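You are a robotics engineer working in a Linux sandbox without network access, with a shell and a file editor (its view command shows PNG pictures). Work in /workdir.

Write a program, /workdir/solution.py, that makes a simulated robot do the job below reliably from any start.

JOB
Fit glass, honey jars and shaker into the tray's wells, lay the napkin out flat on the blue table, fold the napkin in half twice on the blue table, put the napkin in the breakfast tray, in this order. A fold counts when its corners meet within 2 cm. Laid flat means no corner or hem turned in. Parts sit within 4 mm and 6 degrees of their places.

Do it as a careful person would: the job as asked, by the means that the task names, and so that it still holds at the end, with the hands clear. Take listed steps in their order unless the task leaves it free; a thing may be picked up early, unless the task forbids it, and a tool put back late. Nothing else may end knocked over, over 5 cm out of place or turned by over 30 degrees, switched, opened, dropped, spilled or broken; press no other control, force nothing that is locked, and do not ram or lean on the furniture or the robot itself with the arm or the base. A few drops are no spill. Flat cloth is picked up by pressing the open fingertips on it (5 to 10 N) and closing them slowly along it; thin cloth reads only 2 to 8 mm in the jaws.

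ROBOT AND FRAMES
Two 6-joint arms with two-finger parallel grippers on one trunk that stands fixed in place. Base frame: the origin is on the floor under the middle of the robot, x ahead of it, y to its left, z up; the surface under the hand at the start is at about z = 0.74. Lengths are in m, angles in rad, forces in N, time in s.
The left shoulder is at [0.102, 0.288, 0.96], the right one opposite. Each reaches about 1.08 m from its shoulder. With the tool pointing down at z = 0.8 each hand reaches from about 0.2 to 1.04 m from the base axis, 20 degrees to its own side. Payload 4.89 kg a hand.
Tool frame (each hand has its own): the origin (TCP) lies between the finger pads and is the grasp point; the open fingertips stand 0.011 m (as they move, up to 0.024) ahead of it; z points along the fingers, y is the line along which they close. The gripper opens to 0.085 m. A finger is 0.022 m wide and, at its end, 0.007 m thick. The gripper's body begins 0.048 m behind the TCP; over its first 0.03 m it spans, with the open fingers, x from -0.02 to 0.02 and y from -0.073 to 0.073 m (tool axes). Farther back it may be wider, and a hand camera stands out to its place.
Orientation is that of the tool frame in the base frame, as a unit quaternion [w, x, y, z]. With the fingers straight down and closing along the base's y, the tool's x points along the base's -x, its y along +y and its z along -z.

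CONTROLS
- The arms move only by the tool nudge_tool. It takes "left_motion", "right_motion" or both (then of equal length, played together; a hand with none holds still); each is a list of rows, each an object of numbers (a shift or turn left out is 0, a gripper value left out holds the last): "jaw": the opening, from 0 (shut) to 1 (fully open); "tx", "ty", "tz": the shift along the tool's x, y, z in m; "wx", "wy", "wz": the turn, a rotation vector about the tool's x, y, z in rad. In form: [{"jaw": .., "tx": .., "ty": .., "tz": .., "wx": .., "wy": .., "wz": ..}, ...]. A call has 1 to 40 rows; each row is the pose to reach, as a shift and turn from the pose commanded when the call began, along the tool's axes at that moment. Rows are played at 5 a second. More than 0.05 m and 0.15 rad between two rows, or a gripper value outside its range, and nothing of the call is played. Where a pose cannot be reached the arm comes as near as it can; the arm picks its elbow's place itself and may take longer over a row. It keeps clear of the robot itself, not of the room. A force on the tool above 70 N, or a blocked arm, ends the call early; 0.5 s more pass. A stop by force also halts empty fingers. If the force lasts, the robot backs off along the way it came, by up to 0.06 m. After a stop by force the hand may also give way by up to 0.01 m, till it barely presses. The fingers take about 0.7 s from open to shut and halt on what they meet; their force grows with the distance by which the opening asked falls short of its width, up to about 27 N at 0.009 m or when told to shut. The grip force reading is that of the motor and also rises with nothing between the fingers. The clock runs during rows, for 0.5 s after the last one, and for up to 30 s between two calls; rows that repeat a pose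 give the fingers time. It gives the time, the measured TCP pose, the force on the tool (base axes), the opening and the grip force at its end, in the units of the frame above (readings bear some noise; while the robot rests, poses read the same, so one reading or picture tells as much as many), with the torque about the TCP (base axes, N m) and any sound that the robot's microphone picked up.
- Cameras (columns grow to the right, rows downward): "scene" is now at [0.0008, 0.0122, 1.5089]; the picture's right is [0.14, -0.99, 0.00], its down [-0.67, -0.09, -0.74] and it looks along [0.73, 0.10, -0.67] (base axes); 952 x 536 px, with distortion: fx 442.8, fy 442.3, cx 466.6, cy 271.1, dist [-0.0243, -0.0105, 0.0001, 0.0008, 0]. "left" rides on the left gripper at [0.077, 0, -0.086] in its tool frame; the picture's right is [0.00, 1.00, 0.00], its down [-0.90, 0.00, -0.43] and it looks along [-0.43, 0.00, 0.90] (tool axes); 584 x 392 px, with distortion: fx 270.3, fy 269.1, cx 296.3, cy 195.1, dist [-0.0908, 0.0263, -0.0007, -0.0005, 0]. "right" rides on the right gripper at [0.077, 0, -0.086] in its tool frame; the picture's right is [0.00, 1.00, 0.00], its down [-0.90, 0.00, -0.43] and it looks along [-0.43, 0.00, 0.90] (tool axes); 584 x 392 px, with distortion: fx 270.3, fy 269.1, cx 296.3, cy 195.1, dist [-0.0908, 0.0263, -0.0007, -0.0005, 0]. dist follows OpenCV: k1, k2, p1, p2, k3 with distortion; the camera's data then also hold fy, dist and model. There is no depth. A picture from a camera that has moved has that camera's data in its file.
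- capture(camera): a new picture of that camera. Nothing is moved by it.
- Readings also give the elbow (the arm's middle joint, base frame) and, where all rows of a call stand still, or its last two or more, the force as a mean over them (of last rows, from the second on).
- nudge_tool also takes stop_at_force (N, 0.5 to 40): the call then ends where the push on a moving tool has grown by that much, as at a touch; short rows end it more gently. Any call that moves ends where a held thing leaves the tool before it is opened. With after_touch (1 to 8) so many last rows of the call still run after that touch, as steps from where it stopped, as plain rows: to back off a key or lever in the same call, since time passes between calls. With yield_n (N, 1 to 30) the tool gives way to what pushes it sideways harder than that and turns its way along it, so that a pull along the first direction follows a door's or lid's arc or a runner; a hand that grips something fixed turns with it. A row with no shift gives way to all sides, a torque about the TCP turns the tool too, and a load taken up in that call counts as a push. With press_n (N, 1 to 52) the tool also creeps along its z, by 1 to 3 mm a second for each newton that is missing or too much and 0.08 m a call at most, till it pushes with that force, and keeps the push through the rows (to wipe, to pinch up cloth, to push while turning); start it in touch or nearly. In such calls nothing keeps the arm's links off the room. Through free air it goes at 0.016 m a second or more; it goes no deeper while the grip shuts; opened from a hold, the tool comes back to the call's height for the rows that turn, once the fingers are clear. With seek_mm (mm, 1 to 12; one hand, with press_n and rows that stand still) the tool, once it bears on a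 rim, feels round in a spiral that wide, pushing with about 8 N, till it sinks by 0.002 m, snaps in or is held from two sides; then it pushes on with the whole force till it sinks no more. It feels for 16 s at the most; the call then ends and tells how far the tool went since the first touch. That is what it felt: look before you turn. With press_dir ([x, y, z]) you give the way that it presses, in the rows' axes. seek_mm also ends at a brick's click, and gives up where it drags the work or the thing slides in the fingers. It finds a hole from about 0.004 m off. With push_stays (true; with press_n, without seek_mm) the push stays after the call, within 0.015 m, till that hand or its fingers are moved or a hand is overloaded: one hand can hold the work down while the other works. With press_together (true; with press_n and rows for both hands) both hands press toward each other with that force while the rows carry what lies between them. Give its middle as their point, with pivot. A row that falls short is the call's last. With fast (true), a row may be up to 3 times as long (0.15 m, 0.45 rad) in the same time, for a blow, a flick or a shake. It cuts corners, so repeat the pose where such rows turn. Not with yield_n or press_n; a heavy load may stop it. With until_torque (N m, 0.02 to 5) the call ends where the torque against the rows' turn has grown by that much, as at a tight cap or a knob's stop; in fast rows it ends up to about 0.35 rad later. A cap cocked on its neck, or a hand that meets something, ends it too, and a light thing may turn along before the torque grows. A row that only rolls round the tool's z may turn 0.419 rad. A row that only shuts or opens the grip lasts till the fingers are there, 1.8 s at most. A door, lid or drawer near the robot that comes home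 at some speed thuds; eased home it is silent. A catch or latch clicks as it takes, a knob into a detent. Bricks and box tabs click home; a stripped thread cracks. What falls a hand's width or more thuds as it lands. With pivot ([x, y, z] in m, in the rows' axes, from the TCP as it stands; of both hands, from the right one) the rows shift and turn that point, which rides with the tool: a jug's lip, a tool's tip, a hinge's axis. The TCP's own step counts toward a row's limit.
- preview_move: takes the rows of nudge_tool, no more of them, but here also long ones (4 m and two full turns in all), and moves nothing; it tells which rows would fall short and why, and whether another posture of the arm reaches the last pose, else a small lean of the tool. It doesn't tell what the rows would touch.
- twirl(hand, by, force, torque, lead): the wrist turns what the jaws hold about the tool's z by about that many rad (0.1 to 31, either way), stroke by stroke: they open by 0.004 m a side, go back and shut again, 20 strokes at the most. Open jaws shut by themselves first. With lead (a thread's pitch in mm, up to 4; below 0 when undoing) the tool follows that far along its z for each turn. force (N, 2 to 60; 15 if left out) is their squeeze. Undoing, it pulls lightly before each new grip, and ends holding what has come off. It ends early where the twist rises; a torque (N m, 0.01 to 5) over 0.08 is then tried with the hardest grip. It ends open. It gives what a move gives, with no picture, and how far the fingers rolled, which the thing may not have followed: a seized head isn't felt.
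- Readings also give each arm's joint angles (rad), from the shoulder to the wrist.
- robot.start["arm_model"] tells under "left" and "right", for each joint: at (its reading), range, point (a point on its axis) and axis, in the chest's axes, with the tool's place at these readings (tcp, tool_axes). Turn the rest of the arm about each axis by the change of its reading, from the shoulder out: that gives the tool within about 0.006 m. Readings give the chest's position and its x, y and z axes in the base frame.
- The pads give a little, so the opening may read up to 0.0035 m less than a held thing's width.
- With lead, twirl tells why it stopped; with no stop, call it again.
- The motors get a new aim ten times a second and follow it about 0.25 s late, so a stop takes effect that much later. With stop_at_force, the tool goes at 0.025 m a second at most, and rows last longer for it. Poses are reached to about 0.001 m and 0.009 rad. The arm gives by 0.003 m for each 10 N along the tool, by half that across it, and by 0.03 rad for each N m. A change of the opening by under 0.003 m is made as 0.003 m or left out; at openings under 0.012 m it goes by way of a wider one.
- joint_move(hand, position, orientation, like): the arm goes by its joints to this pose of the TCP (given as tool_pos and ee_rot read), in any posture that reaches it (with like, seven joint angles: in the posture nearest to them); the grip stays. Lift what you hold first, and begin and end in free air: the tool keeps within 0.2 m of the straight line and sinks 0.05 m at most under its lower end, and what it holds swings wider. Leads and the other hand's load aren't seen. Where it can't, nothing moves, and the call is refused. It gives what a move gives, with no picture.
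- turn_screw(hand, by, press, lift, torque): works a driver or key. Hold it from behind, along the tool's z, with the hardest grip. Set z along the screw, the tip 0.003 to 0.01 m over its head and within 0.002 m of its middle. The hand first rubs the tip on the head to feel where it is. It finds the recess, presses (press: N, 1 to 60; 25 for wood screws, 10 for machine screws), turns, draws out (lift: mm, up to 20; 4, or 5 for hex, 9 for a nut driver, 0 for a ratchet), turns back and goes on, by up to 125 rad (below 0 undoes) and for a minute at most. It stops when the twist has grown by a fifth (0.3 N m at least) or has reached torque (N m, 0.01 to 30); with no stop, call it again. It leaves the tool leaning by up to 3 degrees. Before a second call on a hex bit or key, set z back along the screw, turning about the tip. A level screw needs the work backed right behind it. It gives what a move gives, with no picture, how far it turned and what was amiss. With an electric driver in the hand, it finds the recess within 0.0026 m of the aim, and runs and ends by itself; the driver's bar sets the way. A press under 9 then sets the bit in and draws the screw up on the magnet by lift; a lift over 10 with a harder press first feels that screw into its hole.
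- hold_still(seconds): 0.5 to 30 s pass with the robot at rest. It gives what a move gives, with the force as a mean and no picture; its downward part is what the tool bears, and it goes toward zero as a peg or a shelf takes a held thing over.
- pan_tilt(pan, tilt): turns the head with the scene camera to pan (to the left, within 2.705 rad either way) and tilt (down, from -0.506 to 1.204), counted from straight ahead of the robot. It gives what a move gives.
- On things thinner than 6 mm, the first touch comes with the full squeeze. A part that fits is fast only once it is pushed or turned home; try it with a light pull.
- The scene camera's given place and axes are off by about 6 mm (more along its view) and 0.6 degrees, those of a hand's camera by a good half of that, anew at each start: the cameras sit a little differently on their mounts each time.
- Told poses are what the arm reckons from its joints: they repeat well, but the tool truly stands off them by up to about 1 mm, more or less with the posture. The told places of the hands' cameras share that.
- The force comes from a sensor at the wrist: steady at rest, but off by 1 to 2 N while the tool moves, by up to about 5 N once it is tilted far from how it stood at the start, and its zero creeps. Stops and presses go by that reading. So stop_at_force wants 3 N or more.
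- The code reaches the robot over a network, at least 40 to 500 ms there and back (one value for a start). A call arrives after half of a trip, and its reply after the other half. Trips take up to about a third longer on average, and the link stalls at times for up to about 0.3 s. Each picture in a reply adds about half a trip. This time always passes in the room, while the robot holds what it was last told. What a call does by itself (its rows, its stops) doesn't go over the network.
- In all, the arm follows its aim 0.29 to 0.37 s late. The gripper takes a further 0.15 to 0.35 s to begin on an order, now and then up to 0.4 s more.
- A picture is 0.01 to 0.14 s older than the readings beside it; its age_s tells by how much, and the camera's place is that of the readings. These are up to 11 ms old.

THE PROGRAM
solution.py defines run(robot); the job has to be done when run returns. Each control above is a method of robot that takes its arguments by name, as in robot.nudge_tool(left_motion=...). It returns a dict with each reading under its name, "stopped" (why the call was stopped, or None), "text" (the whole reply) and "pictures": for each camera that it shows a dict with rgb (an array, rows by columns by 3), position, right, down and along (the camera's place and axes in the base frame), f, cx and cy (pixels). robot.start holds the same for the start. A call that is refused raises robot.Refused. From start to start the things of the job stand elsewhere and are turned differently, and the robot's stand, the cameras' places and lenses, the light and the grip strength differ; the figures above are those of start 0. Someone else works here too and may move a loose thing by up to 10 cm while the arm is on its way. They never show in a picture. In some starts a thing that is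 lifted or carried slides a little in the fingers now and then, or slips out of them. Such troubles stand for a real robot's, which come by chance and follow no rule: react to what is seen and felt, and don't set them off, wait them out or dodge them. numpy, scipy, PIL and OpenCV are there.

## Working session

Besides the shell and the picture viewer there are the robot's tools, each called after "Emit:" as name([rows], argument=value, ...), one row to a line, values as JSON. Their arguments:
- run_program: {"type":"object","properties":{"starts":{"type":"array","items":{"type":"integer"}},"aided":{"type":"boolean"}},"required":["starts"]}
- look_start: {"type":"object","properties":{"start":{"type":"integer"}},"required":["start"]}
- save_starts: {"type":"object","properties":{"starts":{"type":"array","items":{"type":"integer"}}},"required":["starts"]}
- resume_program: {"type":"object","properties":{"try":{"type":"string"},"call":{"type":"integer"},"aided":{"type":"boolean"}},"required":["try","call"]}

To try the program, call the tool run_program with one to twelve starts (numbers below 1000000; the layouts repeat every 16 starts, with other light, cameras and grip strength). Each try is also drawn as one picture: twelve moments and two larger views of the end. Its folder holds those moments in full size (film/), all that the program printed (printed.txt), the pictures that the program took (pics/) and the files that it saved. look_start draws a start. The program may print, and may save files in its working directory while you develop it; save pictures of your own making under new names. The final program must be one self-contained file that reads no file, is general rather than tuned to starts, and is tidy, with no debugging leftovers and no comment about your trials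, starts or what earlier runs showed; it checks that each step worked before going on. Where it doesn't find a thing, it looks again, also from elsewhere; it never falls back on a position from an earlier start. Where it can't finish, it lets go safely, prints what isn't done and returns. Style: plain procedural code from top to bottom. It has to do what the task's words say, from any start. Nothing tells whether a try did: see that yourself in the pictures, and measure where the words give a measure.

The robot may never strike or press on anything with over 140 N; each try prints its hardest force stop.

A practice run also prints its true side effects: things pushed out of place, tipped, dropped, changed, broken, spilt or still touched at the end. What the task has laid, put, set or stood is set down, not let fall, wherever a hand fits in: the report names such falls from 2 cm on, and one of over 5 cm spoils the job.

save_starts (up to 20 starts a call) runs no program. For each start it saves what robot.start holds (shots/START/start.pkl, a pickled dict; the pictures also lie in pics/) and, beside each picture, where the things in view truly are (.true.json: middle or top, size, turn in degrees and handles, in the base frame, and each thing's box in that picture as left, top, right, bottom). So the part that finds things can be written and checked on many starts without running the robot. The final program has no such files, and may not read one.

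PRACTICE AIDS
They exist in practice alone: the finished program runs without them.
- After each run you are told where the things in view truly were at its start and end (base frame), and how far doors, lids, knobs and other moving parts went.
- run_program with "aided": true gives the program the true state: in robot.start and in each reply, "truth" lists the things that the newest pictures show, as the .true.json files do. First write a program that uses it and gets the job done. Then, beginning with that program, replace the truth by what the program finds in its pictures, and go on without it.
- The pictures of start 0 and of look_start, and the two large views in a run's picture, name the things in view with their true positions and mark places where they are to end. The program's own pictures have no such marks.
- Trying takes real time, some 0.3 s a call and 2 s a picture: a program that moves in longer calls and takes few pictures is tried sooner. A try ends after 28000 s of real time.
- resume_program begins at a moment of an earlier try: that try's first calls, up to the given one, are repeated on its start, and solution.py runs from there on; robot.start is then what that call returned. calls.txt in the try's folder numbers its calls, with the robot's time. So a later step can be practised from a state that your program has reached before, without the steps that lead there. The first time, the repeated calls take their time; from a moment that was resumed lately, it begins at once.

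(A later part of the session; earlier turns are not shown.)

View /workdir/v/a.png

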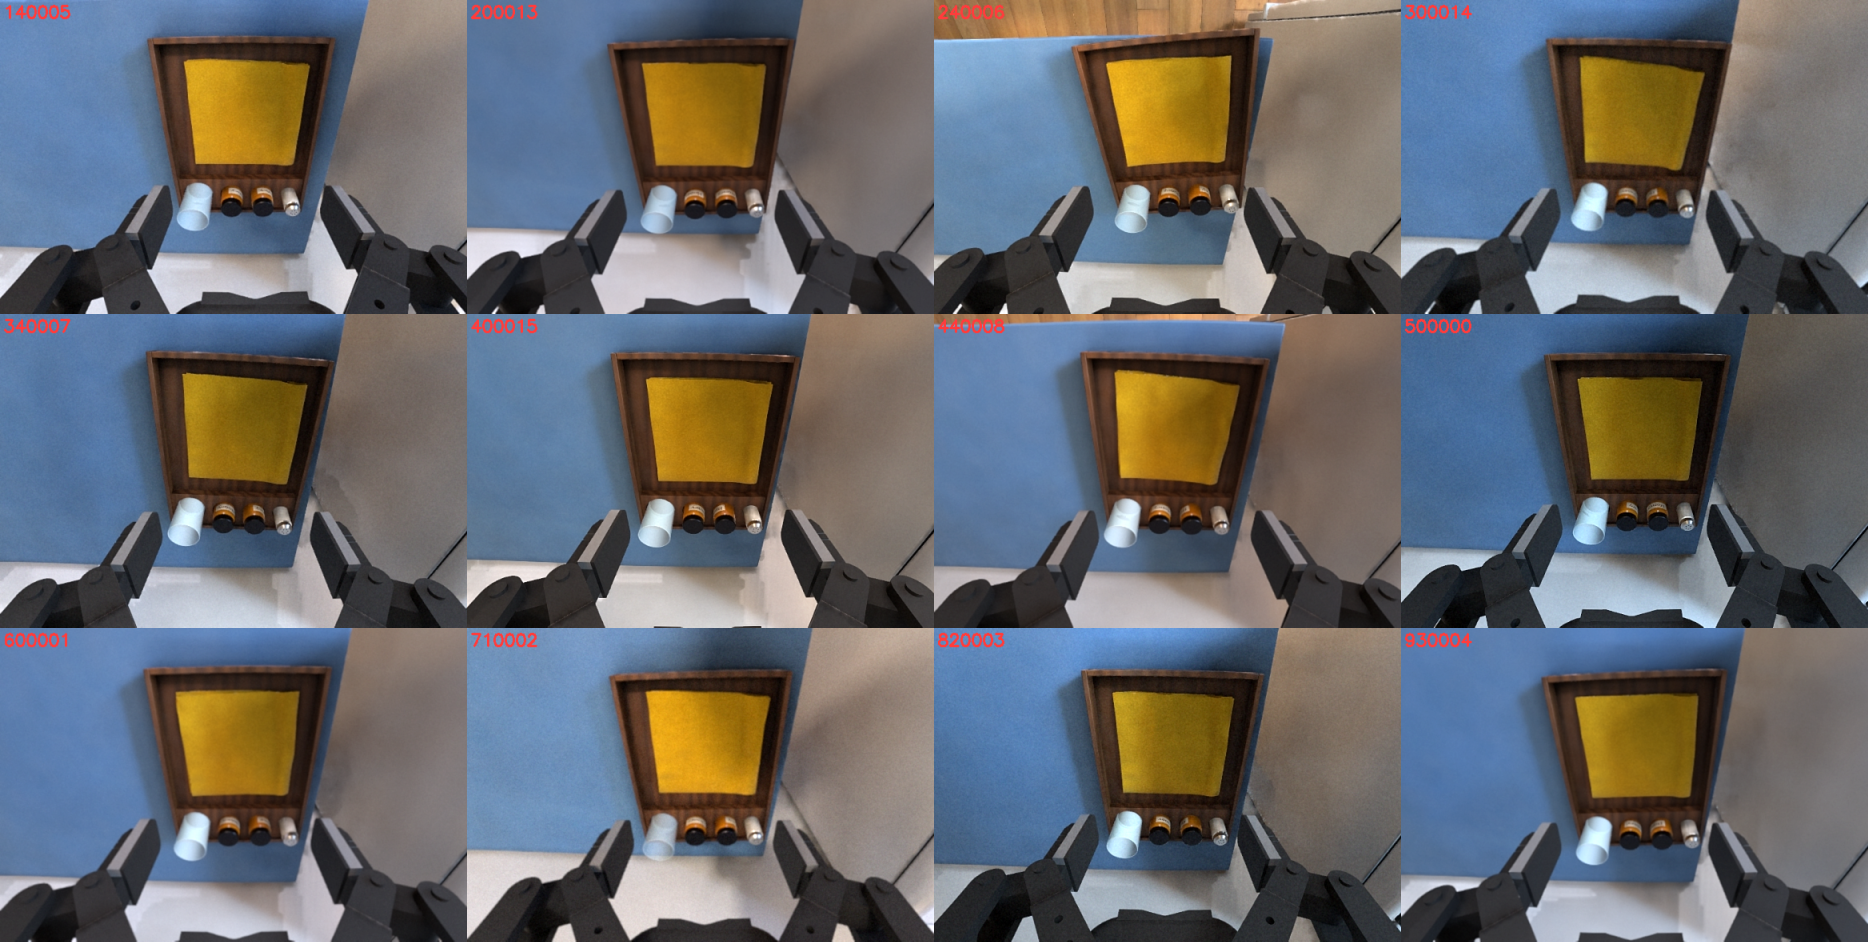

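```bash
cd /workdir && cat src/40_outline.py src/50_handling.py
```

```text
# ---------------------------------------------------------------- seeing the napkin

NAPKIN_SIDE = 0.372


def cross(a, b):
    return a[..., 0] * b[..., 1] - a[..., 1] * b[..., 0]


def left_of(v):
    return np.stack([-v[..., 1], v[..., 0]], -1)


def napkin_outline(view, height=0.002):
    """The napkin's outline on the table, anticlockwise and a point each millimetre; None if it is not seen."""
    cells = grid(W.table[0] + 0.002, W.table[1], 0.004)
    count, labels, stats, _ = cv2.connectedComponentsWithStats(patches(view, is_yellow(view), cells, height))
    if count < 2 or stats[1:, 4].max() < 400:
        return None
    patch = cells[labels == 1 + stats[1:, 4].argmax()]
    W.napkin = patch.mean(0)
    cells = grid(np.maximum(patch.min(0) - 0.02, W.table[0] + 0.002), patch.max(0) + 0.02, 0.001)
    near_yellow = cv2.dilate(is_yellow(view).astype(np.uint8), np.ones((5, 5)))
    cloth = seen_from_above(view, near_yellow * np.minimum(view.colour[..., 1] - view.colour[..., 2], 0.8), cells, height) > 0.4
    contours = cv2.findContours(cloth.astype(np.uint8), cv2.RETR_EXTERNAL, cv2.CHAIN_APPROX_NONE)[0]
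    rim = max(contours, key=cv2.contourArea)[:, 0]
    rim = gaussian_filter1d(cells[rim[:, 1], rim[:, 0]], 1.5, axis=0, mode='wrap')
    rim = rim if area(rim) > 0 else rim[::-1]
    run = np.r_[0, np.cumsum(np.linalg.norm(np.diff(rim, axis=0), axis=1))]
    return np.stack([np.interp(np.arange(0, run[-1], 0.001), run, axis) for axis in rim.T], -1)


def widened(outline, by):
    return outline - by * left_of(unit(np.gradient(outline, axis=0)))


def in_sight(view, points):
    return sample(view.free, project(view, above(points, 0.002))) > 0.99


def measure_front_edge():
    """Measures the table's near edge from over the table, where its front face is hidden."""
    for x in (0.15, 0.12, 0.18):
        move(left=(above(W.table[0] * [1, 0] + [x, 0.05], 0.25), attitude(np.pi, 0.2), FULL_OPEN))
        view = take_picture('left')
        cells = grid(W.table[0] + [-0.04, 0.05], [W.table[0, 0] + 0.07, W.table[1, 1] - 0.05], 0.001)
        blue = seen_from_above(view, view.warmth < 0, cells) > 0.5
        columns = in_sight(view, cells).all(0) & blue[-20:].all(0) & ~blue[0]
        if columns.sum() > 100:
            W.table[0, 0] = np.median(cells[blue.argmax(0), 0, 0][columns])
            dbg('edge table', W.table[0, 0], columns.sum())
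            return
    raise GiveUp("the table's near edge was not found")


def area(outline):
    return cross(outline, np.roll(outline, -1, 0)).sum() / 2


def straight_line(points):
    """A point of the line through the points, its direction from first to last, and how far they stray from it."""
    middle = points.mean(0)
    along = np.linalg.svd(points - middle, full_matrices=False)[2][0]
    along *= np.sign(along @ (points[-1] - points[0]))
    return middle, along, abs(cross(along, points - middle)).max()


def meeting_point(first, second):
    return first[0] + first[1] * cross(second[0] - first[0], second[1]) / cross(first[1], second[1])


def hem_corners(view, outline):
    """The outline's sharp, square and smooth corners, best first.

    Each has its tip, its place on the outline, the two edges (the way the outline leaves it, and the way back), how far
    the outline follows each of them, and its flaw, which is low for a true corner.
    """
    step = unit(np.roll(outline, -10, 0) - outline)
    bend = np.arctan2(cross(np.roll(step, 10, 0), step), (np.roll(step, 10, 0) * step).sum(1))
    corners = []
    for k in np.flatnonzero((bend > 0.7) & (bend == maximum_filter1d(bend, 21, mode='wrap'))):
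        runs = [outline.take(k + s * np.arange(5, 70), 0, mode='wrap') for s in (1, -1)]
        ahead, back = lines = [straight_line(run[:18]) for run in runs]
        if cross(ahead[1], back[1]) < 0.7 or not on_table(outline[k], 0.008):
            continue
        tip = meeting_point(ahead, back)
        inside = tip + grid((0.005, 0.005), (0.022, 0.022), 0.002) @ np.array([ahead[1], back[1]])
        shading = sample(view.colour[..., 0], project(view, above(inside, 0.002))).std()
        bluntness = np.linalg.norm(outline - tip, axis=1).min()
        flaw = abs(ahead[1] @ back[1]) / 0.25 + bluntness / 0.003 + max(ahead[2], back[2]) / 0.001 + shading / 0.06
        astray = [abs(cross(line[1], run - line[0])) > 0.004 for run, line in zip(runs, lines)]
        free = [0.005 + 0.001 * np.r_[points, True].argmax() for points in astray]
        edges = direction(bearing(ahead[1] + back[1]) + np.array([-np.pi / 4, np.pi / 4]))
        corners.append(SimpleNamespace(tip=tip, place=k, edges=edges, free=np.array(free), flaw=flaw))
    return sorted(corners, key=lambda corner: corner.flaw)


def quadrangle(outline):
    """The corners of the four straight sides that fit the outline: near right, far right, far left, near left."""
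    box = cv2.boxPoints(cv2.minAreaRect(outline.astype(np.float32) * 1000)).astype(float) / 1000
    box = box[np.argsort([bearing(corner - box.mean(0)) for corner in box])]
    for _ in range(2):
        nearest = [np.linalg.norm(outline - corner, axis=1).argmin() for corner in box]
        sides = []
        for first, last in zip(nearest, np.roll(nearest, -1)):
            length = (last - first) % len(outline)
            sides.append(straight_line(outline.take(first + np.arange(length // 10, 9 * length // 10 + 2), 0, mode='wrap')))
        box = np.array([meeting_point(sides[k - 1], sides[k]) for k in range(4)])
    return box


def misshape(outline, box):
    """How far the outline strays from the four sides, or their corners from it."""
    sides = unit(np.roll(box, -1, 0) - box)
    inside = cross(sides, outline[:, None] - box).min(1)
    return max(abs(inside).max(), np.linalg.norm(outline[:, None] - box, axis=2).min(0).max() - 0.002)


def side_lengths(box):
    return np.linalg.norm(np.roll(box, -1, 0) - box, axis=1)


# ---------------------------------------------------------------- handling cloth

PLY = 0.00105  # what one thickness of the napkin reads in the jaws


def swung(heading, swing=(0.0, 0.0)):
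    """The attitude with this heading whose fingers are swung from the vertical by a vector in the table's plane."""
    return attitude(heading, direction(heading) @ swing, direction(heading + np.pi / 2) @ swing)


def tips_at(xy, height, R, opening=0.0):
    """The tool pose that has the point between the fingertips this high over xy."""
    return above(xy, height) - fingertip(opening) * R[:, 2], R


def come_down(spots, opening, heights):
    """Brings the lowest edge of the fingertips through these heights over each hand's (xy, attitude)."""
    def route(xy, R):
        lowest = 0.011 * abs(R[2, 0]) + (opening / 2 + 0.004) * abs(R[2, 1])
        return [(*tips_at(xy, height + lowest, R, opening), opening) for height in heights]

    return move(**{hand: route(*spot) for hand, spot in spots.items()})


def press(hands, force, rows):
    """Presses the fingertips down while they go, as one, through rows of (opening, shift along the table, turn)."""
    down = unit(sum(-pose(hand)[1][2] for hand in hands))
    middle = np.mean([p + 0.02 * R[:, 2] for p, R in map(pose, hands)], 0)
    paths = {hand: [(middle + np.r_[shift, 0] + turn(z=angle) @ (pose(hand)[0] - middle), turn(z=angle) @ pose(hand)[1], opening)
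                    for opening, shift, angle in rows] for hand in hands}
    return play(paths, press_n=force, press_dir=list(map(float, down)))


def pinch(hand, xy, R, opening):
    """Presses the open fingertips on the cloth and closes them slowly."""
    come_down({hand: (xy, R)}, opening, (0.05, 0.02, 0.005))
    press([hand], 7, [(gap, (0, 0), 0) for gap in (opening, opening, *np.arange(opening, 0.003, -0.004), 0.0, 0.0)])


def undo_pinch(hand, opening):
    """Smooths the pinched cloth out again."""
    press([hand], 3, [(gap, (0, 0), 0) for gap in (opening / 2, opening, opening)])
    rise([hand], 0.05)


def holds_cloth(hands):
    return all(0.0006 < width(hand) < 0.015 for hand in hands)


def slide_cloth(spots, opening, shift, angle=0.0, level=0.0):
    """Draws and turns the cloth under the fingertips."""
    come_down(spots, opening, level + np.array([0.1, 0.03, 0.006]))
    count = 3 + int(max(np.linalg.norm(shift) / 0.014, abs(angle) / 0.09))
    press(spots, 6, [(None, part * shift, part * angle) for part in (0, 0, 0, 0, *np.linspace(0, 1, count), 1)])
    rise(spots, 0.08)


def bite_line(R):
    """How far ahead the middle of the fingertips is when they stand just clear of the table's near edge."""
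    return W.table[0, 0] - 0.003 - 0.011 * abs(R[0, 0])


def scoop_at_edge(places):
    """Lifts drooping cloth at the table's near edge with the lower finger and shuts on it, at each hand's (y, attitude)."""
    def route(hand, *stations):
        y, R = places[hand]
        lower, x = -np.sign(R[2, 1]) * R[:, 1], bite_line(R)
        return [(tips_at([x - away, y], height, R, gap)[0] - gap / 2 * lower, R, gap) for away, height, gap in stations]

    approach = (0.055, 0.03), (0.045, -0.034)
    lift = (0, -0.034), (0, -0.022), (0.004, -0.014), (0.007, -0.006), (0.007, 0.004), (0, 0.002)
    for way, step in ((approach, 0.042), (lift, 0.012)):
        if move(step=step, **{hand: route(hand, *[(*place, 0.06) for place in way]) for hand in places}):
            return False
    play({hand: route(hand, *[(0, 0.001, opening) for opening in (*np.linspace(0.05, 0.0, 6), 0.0, 0.0)]) for hand in places})
    if not holds_cloth(places):
        set_jaws(**{hand: 0.0 for hand in places})
    return holds_cloth(places)


def release_cloth(hands, opening):
    """Opens the jaws, draws the fingers out along their length and takes the hands up."""
    set_jaws(**{hand: opening for hand in hands})
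    backs = {hand: pose(hand)[0] - 0.035 * pose(hand)[1][:, 2] for hand in hands}
    move(**{hand: [(p, pose(hand)[1]), (above(p, max(0.13, p[2] - W.table_z)), pose(hand)[1])] for hand, p in backs.items()})
```

```bash
cd /workdir && cat src/60_napkin.py
```

```text
# ---------------------------------------------------------------- the napkin

PINCH_WIDTH = 0.044
OVERHANG = 0.021
SCOOP_SWING = 1.27
NAPKIN_ROW = -0.038


def bench(x, y=0.0):
    """A place on the free part of the table: x from its near edge, y from a line as nearly ahead of the robot as fits."""
    return np.array([W.table[0, 0] + x, np.clip(0.0, W.table[0, 1] + 0.22, W.tray[1] - 0.4) + y])


def look_at_napkin(size=NAPKIN_SIDE, height=0.002):
    """Takes the right hand away and looks down on the whole napkin; returns the picture and the outline."""
    for attempt, shift in enumerate(((0, 0), (0, 0), (0.06, 0.08), (0.06, -0.08))):
        if attempt == 1:
            size = NAPKIN_SIDE
            napkin_outline(take_picture('scene'))
        R = attitude(np.pi, -0.1)
        p = within_reach('left', above(W.napkin + shift - [0.3 * size, 0], 0.13 + 0.8 * size), R)
        move(left=(p, R, FULL_OPEN), right=(above([0.55, -0.45], 0.3), attitude(np.pi), FULL_OPEN))
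        view = take_picture('left')
        outline = napkin_outline(view, height)
        if outline is not None and in_sight(view, widened(outline, 0.005)).all():
            return view, outline
    raise GiveUp('the napkin was not found')


def lies_flat(outline, tolerance):
    """Whether the outline is the napkin's whole square, with no corner or hem turned in."""
    box = quadrangle(outline)
    dbg('shape', box.ravel(), side_lengths(box) - NAPKIN_SIDE, 'mis %.4f' % misshape(outline, box))
    return misshape(outline, box) < tolerance and abs(side_lengths(box) - NAPKIN_SIDE).max() < 0.014


def fold_is_true(view, outline, number):
    """Whether the napkin is a clean rectangle of the size that this fold gives, with no ridge across its top."""
    box = quadrangle(outline)
    excess = side_lengths(box) - NAPKIN_SIDE / np.array([2, number, 2, number])
    (far, ahead), half = far_end(box), NAPKIN_SIDE / number / 2
    top = far + grid((0.01, 0.012 - half), (NAPKIN_SIDE / 2 - 0.035, half - 0.012), 0.002) @ np.array([-ahead, left_of(ahead)])
    shading = cv2.GaussianBlur(sample(view.colour[..., 0], project(view, above(top, 0.003))), (0, 0), 0.8)
    ridges = (np.hypot(*np.gradient(shading)) > 0.05).sum() * 0.002 ** 2
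    dbg('shape', box.ravel(), excess, 'mis %.4f' % misshape(outline, box), 'ridges %.5f' % ridges)
    return misshape(outline, box) < 0.0125 and (abs(excess) < [0.011, 0.017, 0.011, 0.017]).all() and ridges < 0.001


def corner_pair(corners, outline):
    """Two corners that seem to share a hem, for the left and the right hand, and which way round the outline that hem runs."""
    pairs = []
    for a, b, way in product(corners, corners, (1, -1)):
        span, arc = np.linalg.norm(b.tip - a.tip), 0.001 * ((way * (b.place - a.place)) % len(outline))
        uncrossed = b.tip[1] - a.tip[1] < 0.1 * span and a.edges[::way][0][1] < 0.5 and b.edges[::-way][0][1] > -0.5
        if 0.12 < span < NAPKIN_SIDE + 0.02 and uncrossed and gets_to('left', a, way) and gets_to('right', b, way):
            awkward = 2 * (b.tip[1] - a.tip[1]) / span + 0.5 * (way < 0)
            doubtful = 2.5 * (arc < NAPKIN_SIDE - 0.025 and arc < 1.05 * span)
            doubtful += 4 * sum(np.linalg.norm(tip - corner.tip) < 0.05 for tip in W.missed_corners for corner in (a, b))
            pairs.append((a.flaw + b.flaw - 8 * span + 3 * arc / span + awkward + doubtful, a, b, way))
    dbg('corners', [(round(p[0], 1), p[1].tip.round(2).tolist(), p[2].tip.round(2).tolist(), p[3]) for p in sorted(pairs, key=lambda pair: pair[0])[:3]])
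    return min(pairs, key=lambda pair: pair[0])[1:] if pairs else None


def reaching(hand, xy, heading):
    """The most upright attitude with this heading and level fingertips in which the hand gets to xy."""
    for lean in np.arange(0.0, 0.55, 0.1):
        R = attitude(heading, lean * np.sign(direction(heading) @ (xy - W.shoulder[hand][:2])))
        if stretch(hand, *tips_at(xy, 0.09, R)) < 0.995:
            break
    return R


def corner_attitude(hand, corner, way):
    """The attitude in which the fingers close along the hem that leads to the other hand."""
    return reaching(hand, corner.tip, bearing(corner.edges[::way * SIDE[hand]][0]) - SIDE[hand] * np.pi / 2)


def gets_to(hand, corner, way):
    return stretch(hand, *tips_at(corner.tip, 0.03, corner_attitude(hand, corner, way))) < 1


def draw_out(hand, corner, heading):
    """Draws a corner out from the layers round it, under one edge of the shut fingertips; returns where it is then."""
    inward = unit(corner.edges.sum(0))
    away = inward if inward @ unit(corner.tip - W.shoulder[hand][:2]) > -0.5 else -inward
    R = swung(heading + np.clip(np.arctan(np.tan(bearing(inward) - heading)), -0.8, 0.8), 0.3 * away)
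    goal = np.clip(corner.tip - 0.06 * inward, W.table[0] + 0.03, [W.table[0, 0] + 0.38, W.tray[1] - 0.23])
    slide_cloth({hand: (corner.tip + 0.013 * inward + 0.0105 * away, R)}, 0.0, goal - corner.tip)
    return goal


def take_corner(hand, corner, way):
    """Pinches up a corner and no other layer; returns whether it is held."""
    crowded = False
    for attempt in range(5):
        R = corner_attitude(hand, corner, way)
        move(**{hand: (*tips_at(corner.tip, 0.09, R), FULL_OPEN)})
        view = take_picture(hand)
        outline = napkin_outline(view)
        seen = [] if outline is None else [c for c in hem_corners(view, outline)
                                           if np.linalg.norm(c.tip - corner.tip) < 0.09 and c.edges[0] @ corner.edges[0] > 0.7]
        dbg('corner', hand, corner.tip, [(c.tip.round(3).tolist(), c.edges[0].round(2).tolist(), c.free.round(3).tolist(), round(c.flaw, 1)) for c in seen])
        if not seen:
            break
        corner = seen[0]
        R, (hem, body) = corner_attitude(hand, corner, way), corner.edges[::way * SIDE[hand]]
        if crowded or (attempt < 2 and (corner.free[::way * SIDE[hand]] < [0.055, 0.04]).any()):
            corner.tip, crowded = draw_out(hand, corner, attitude_angles(R)[0]), False
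            continue
        pinch(hand, corner.tip + (PINCH_WIDTH / 2 + 0.008) * hem + 0.013 * body, R, PINCH_WIDTH)
        if 1.5 * PLY < width(hand) < 3 * PLY:
            return True
        crowded = width(hand) > 3 * PLY
        undo_pinch(hand, PINCH_WIDTH)
    W.missed_corners.append(corner.tip)
    return False


def lying_length():
    """How far from the near edge the napkin reaches over the table between the two hands."""
    view, cells = take_picture('scene'), grid(bench(0.1, -0.11), bench(0.5, 0.111), 0.005)
    reach = ((seen_from_above(view, is_yellow(view), cells) > 0.5) * (cells[..., 0] - W.table[0, 0])).max(0)
    dbg('edge hang', reach[::5])
    return np.quantile(reach, 0.3)


def take_corners(left_corner, right_corner, way):
    corners = {'left': left_corner, 'right': right_corner}
    move(**{hand: (*tips_at(corner.tip + [0, 0.04 * SIDE[hand]], 0.16, corner_attitude(hand, corner, way)), FULL_OPEN)
            for hand, corner in corners.items()})
    return all(take_corner(hand, corners[hand], way) for hand in ('right', 'left'))


def take_ends(outline, attempt):
    """Pinches up whatever lies at two ends of the heap, other ends with each attempt."""
    slant = 0.45 * np.sin(2.0 * attempt)
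    across, polygon = direction(np.pi / 2 + slant), (1000 * outline[::4]).astype(np.float32)
    cells = np.array([xy for xy in grid(outline.min(0), np.minimum(outline.max(0), bench(0.39, 1)), 0.006).reshape(-1, 2)
                      if all(cv2.pointPolygonTest(polygon, 1000 * (xy + s * 0.024 * across), True) > 5 for s in (1, -1))])
    if not len(cells):
        return False
    for aside in (0.7 * (-1) ** attempt, 0.0):
        ends = {hand: cells[(cells @ (side * across + aside * left_of(across))).argmax()] for hand, side in SIDE.items()}
        if (ends['left'] - ends['right']) @ across > 0.14:
            break
    spots = {hand: (xy, reaching(hand, xy, np.pi + slant)) for hand, xy in ends.items()}
    if come_down(spots, PINCH_WIDTH, (0.16,)):
        return False
    for hand, spot in spots.items():
        pinch(hand, *spot, PINCH_WIDTH)
    return holds_cloth(SIDE)


def spread():
    """Lets the napkin hang from both hands and lays it down toward the robot.

    The pinched hem is let go beyond the table's edge, where it falls open, as long as enough of the napkin stays on the table.
    """
    def carry(half, *stations, **how):
        """Stations hold the distance from the table's near edge, the height and the fingers' swing."""
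        return move(**how, **{hand: [tips_at(bench(x, SIDE[hand] * half), height, attitude(np.pi, -swing))
                                     for x, height, swing in stations] for hand in SIDE})

    half = min(0.13, np.linalg.norm(pose('left')[0] - pose('right')[0]) / 2 + 0.03)
    stopped = rise(SIDE, 0.12) or carry(half, (0.2, 0.385, 0.3), (0.26, 0.39, 0.5), step=0.03)
    if not stopped:
        carry(0.25, (0.26, 0.39, 0.5), step=0.004, stop=3.5)
        half = (pose('left')[0][1] - pose('right')[0][1]) / 2 - 0.002
        dbg('edge span', half, W.now['left_ft_force'], W.now['right_ft_force'])
    stopped = stopped or not holds_cloth(SIDE) or carry(half, (0.4, 0.39, 0.9), step=0.03)
    stopped = stopped or carry(half, (0.35, 0.34, 0.75), (0.15, 0.147, 0.45), (0.06, 0.037, 0.3), (-0.02, 0.024, 0.3), step=0.03)
    spare = -0.1 if stopped else np.clip(lying_length() - 0.275, -0.1, 0.06)
    carry(half, (-0.02 - spare, 0.017, 0.3), step=0.03)
    W.napkin = bench(0.18)


def draw_onto_table(outline):
    """Draws a napkin that hangs over the near edge back onto the table, if it lies open by its far corners to square it up."""
    far = {hand: outline[(outline @ [1, SIDE[hand]]).argmax()] for hand in SIDE}
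    middle, hem, R = (far['left'] + far['right']) / 2, far['left'] - far['right'], attitude(np.pi, -0.45)
    if hem[1] > 0.26 and outline[:, 0].max() - middle[0] < 0.07:
        shift = np.maximum(bench(NAPKIN_SIDE + 0.02) - middle, [abs(hem[0]) / 2, -1])
        spots = {hand: (xy + [-0.03, -0.04 * SIDE[hand]], R) for hand, xy in far.items()}
        slide_cloth(spots, 0.03, shift, np.clip(np.pi / 2 - bearing(hem), -0.3, 0.3))
    else:
        tip = outline[outline[:, 0].argmax()]
        shift = np.array([np.clip(bench(0.41)[0] - tip[0], 0.02, 0.14), 0.0])
        slide_cloth({'left' if tip[1] > 0 else 'right': (tip - [0.03, 0], R)}, 0.03, shift)
    W.napkin = W.napkin + shift * [0.5, 1]


def lay_flat():
    """Spreads the napkin, as often as it takes; returns its outline."""
    misses, W.missed_corners = 0, []
    for attempt in range(20):
        view, outline = look_at_napkin()
        nearest, farthest = outline[:, 0].min() - W.table[0, 0], outline[:, 0].max() - W.table[0, 0]
        if nearest < 0.005 and farthest < NAPKIN_SIDE + 0.035:
            draw_onto_table(outline)
        elif nearest >= 0.005 and lies_flat(outline, 0.007 if attempt < 12 else 0.01):
            return outline
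        else:
            pair = corner_pair(hem_corners(view, outline), outline) if misses < 3 else None
            if take_corners(*pair) if pair else take_ends(outline, attempt):
                misses, W.missed_corners = 0, []
                spread()
            else:
                misses += 1
            release_cloth(SIDE, 0.04)
    raise GiveUp('the napkin could not be spread out')


def far_end(box):
    """The middle of the box's far side, and the way toward it."""
    far = (box[1] + box[2]) / 2
    return far, unit(far - (box[0] + box[3]) / 2)


def bring_to_edge(box, length):
    """Slides the napkin till the side from the box's last corner to its first stands out a little over the near edge."""
    broad = np.linalg.norm(box[2] - box[1]) > 0.75 * NAPKIN_SIDE
    for attempt in range(6):
        far, ahead = far_end(box)
        near, yaw = far - length * ahead, bearing(ahead)
        dbg('edge', near, yaw)
        miss, askew = near - bench(-OVERHANG), abs(yaw) * np.linalg.norm(box[2] - box[1]) / 2
        if abs(miss[0]) + askew < 0.007 + 0.002 * max(attempt - 1, 0) and abs(miss[1]) < 0.025:
            return box
        hold = 0.05 if miss[0] > 0 else length - 0.07  # cloth can be drawn but not pushed
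        if broad:
            R = attitude(np.pi + yaw, -0.35 * (hold > 0.05))
            spots = {hand: (near + hold * ahead + 0.12 * side * left_of(ahead), R) for hand, side in SIDE.items()}
        elif length > 0.75 * NAPKIN_SIDE:
            hold, R = 0.18, attitude(np.pi + yaw, -0.35)
            spots = {hand: (near + (hold + 0.125 * side) * ahead, R) for hand, side in SIDE.items()}
        else:
            spots = {'left': (near + hold * ahead, attitude(np.pi + yaw))}
        slide_cloth(spots, 0.06, bench(hold - OVERHANG) - near - hold * ahead, -yaw)
        W.napkin = bench(length / 2)
        box = quadrangle(look_at_napkin(length)[1])
    raise GiveUp("the napkin could not be brought to the table's edge")


def follow_far_end(far, ahead, half):
    """The middle of the lying end and the way toward it, measured anew: each hand's camera looks for the corner below it."""
    corners, shifts = {}, []
    for hand, side in SIDE.items():
        view, guess = take_picture(hand), far + side * half * left_of(ahead)
        cells = grid(guess - 0.05, guess + 0.05, 0.001)
        cloth = patches(view, is_yellow(view), cells, 0.002)
        tip = cells.reshape(-1, 2)[((cells - guess + 0.1 * ahead) @ (ahead + side * left_of(ahead)) * cloth).argmax()]
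        if np.linalg.norm(tip - guess) < 0.04 and in_sight(view, tip + 0.005 * direction(np.arange(8) * np.pi / 4)).all():
            corners[hand] = tip
            shifts.append(tip - guess)
    dbg('edge far', far, bearing(ahead), {h: c.round(4).tolist() for h, c in corners.items()})
    if len(corners) == 2:
        ahead = left_of(unit(corners['right'] - corners['left']))
    return far + np.mean(shifts, 0) if shifts else far, ahead


def fold_over(box):
    """Takes the overhanging end by its corners and lays it on the far end; returns whether it was taken."""
    far, ahead = far_end(box)
    half = np.linalg.norm(box[2] - box[1]) / 2
    # a single layer settles a little short, a doubled one toward its open side
    longer, aside = (0.002, 0.0) if half > 0.375 * NAPKIN_SIDE else (0.0, 0.004)
    grips = {hand: far - NAPKIN_SIDE * ahead + side * (half - 0.017) * left_of(ahead) for hand, side in SIDE.items()}

    def splayed(hand, swing):
        """The attitude that keeps the two wrists well apart."""
        return swung(bearing(ahead) + SIDE[hand] * np.pi / 2, swing * ahead) @ turn(y=-np.clip(4.3 * (0.186 - half), 0.0, 0.4))

    depth = {hand: bite_line(splayed(hand, SCOOP_SWING)) - xy[0] for hand, xy in grips.items()}

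    def carry(*stations, step=0.03):
        """Stations hold the hem's distance from the far end, its height and the fingers' swing."""
        def place(hand, back):
            inside = depth[hand] * (1 - 2 * back / NAPKIN_SIDE)
            return far + (longer - back - inside) * ahead + (SIDE[hand] * (half - 0.017) + aside) * left_of(ahead)

        return move(step=step, **{hand: [tips_at(place(hand, back), height, splayed(hand, swing))
                                         for back, height, swing in stations] for hand in SIDE})

    move(**{hand: (above(xy + [0, 0.08 * SIDE[hand]], 0.2), attitude(SIDE[hand] * np.pi / 2)) for hand, xy in grips.items()})
    if not scoop_at_edge({hand: (xy[1], splayed(hand, SCOOP_SWING)) for hand, xy in grips.items()}):
        release_cloth(SIDE, 0.04)
        return False
    carry((NAPKIN_SIDE + 0.108, 0.08, 0.8))
    far = far - 0.13 * ahead
    carry((0.275, 0.135, 0.5), (0.185, 0.178, 0.1), (0.105, 0.125, -0.25))
    for station in ((0.035, 0.047, -0.3), (0.011, 0.021, -0.3), (0.001, 0.012, -0.3)):
        if not holds_cloth(SIDE):
            carry((-0.15, 0.04, 0.4))  # draws a lost corner back onto the table
            break
        far, ahead = follow_far_end(far, ahead, half)
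        carry(station, step=0.02)
    release_cloth(SIDE, 0.012)
    W.napkin = far - NAPKIN_SIDE / 4 * ahead
    return True


def fold(outline, number):
    """Makes the first or the second fold; returns the new outline, or None if the fold is not true."""
    box = np.roll(quadrangle(outline), 1 - number, 0)
    for _ in range(3):
        folded = fold_over(bring_to_edge(box, NAPKIN_SIDE))
        view, outline = look_at_napkin(NAPKIN_SIDE / (number if folded else 1))
        if folded:
            gaps(f'fold{number}')
            return outline if fold_is_true(view, outline, number) else None
        box = quadrangle(outline)
    return None


def draw_into_tray(box):
    """Takes the overhanging fold by its faces and draws the napkin after it, over the rim onto the tray's open floor."""
    grip = np.array([W.table[0, 0], (box[0, 1] + box[3, 1]) / 2])

    def station(xy, height, trail, swing):
        return tips_at(xy, height, swung(trail - np.pi / 2, swing * direction(trail)))

    def in_tray(across, height, swing):
        return station(tray_point(W.tray, NAPKIN_ROW, across), height, W.tray[2] - np.pi / 2, swing)

    move(left=station(grip - [0.03, 0], 0.15, 0.0, 0.6))
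    if not scoop_at_edge({'left': (grip[1], station(grip, 0, 0.0, SCOOP_SWING)[1])}):
        return release_cloth(['left'], 0.04)
    move(step=0.025, left=[station(grip + [0.01, 0.0], 0.06, 0.0, 0.9), station(grip + [0.07, 0.12], 0.08, -0.8, 0.8),
                           in_tray(-0.22, 0.08, 0.8)])
    move(step=0.02, left=[in_tray(-0.02, 0.06, 0.7), in_tray(0.05, 0.03, 0.55), in_tray(0.07, 0.02, 0.5)])
    release_cloth(['left'], 0.016)
    W.napkin = tray_point(W.tray, NAPKIN_ROW, 0)


def lies_in_tray(outline):
    """Whether the outline keeps to the tray's open floor."""
    along, across = in_tray_axes(outline).T
    dbg('edge tray', along.min(), along.max(), across.min(), across.max(), area(outline))
    return (along.min() > -TRAY_SIZE[0] / 2 and along.max() < WELL_ROW - 0.03
            and abs(across).max() < (TRAY_SIZE[1] - TRAY_WALL) / 2)


def put_in_tray(outline):
    """Lays the napkin in the tray; returns False if its folds came open while it was still clear of the tray."""
    for _ in range(4):
        box = quadrangle(outline)
        if abs(in_tray_axes(box.mean(0))[1]) > TRAY_SIZE[1] / 2:
            box = bring_to_edge(box, NAPKIN_SIDE / 2)
            find_tray()
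            draw_into_tray(box)
        else:
            shift = tray_point(W.tray, NAPKIN_ROW, 0.0) - box.mean(0)
            slide_cloth({'left': (box.mean(0) + 0.05 * unit(shift), attitude(np.pi))}, 0.04, shift, level=TRAY_FLOOR + 0.004)
        find_tray()
        outline = look_at_napkin(NAPKIN_SIDE / 2, TRAY_FLOOR + 0.006)[1]
        gaps('tray')
        folds_kept = abs(area(outline) / (NAPKIN_SIDE / 2) ** 2 - 1) < 0.3
        if folds_kept and lies_in_tray(outline):
            return True
        if not folds_kept:
            if in_tray_axes(outline)[:, 1].max() < -TRAY_SIZE[1] / 2 - 0.05:
                return False
            raise GiveUp('the folds came open at the tray')
    raise GiveUp('the napkin could not be laid into the tray')
```

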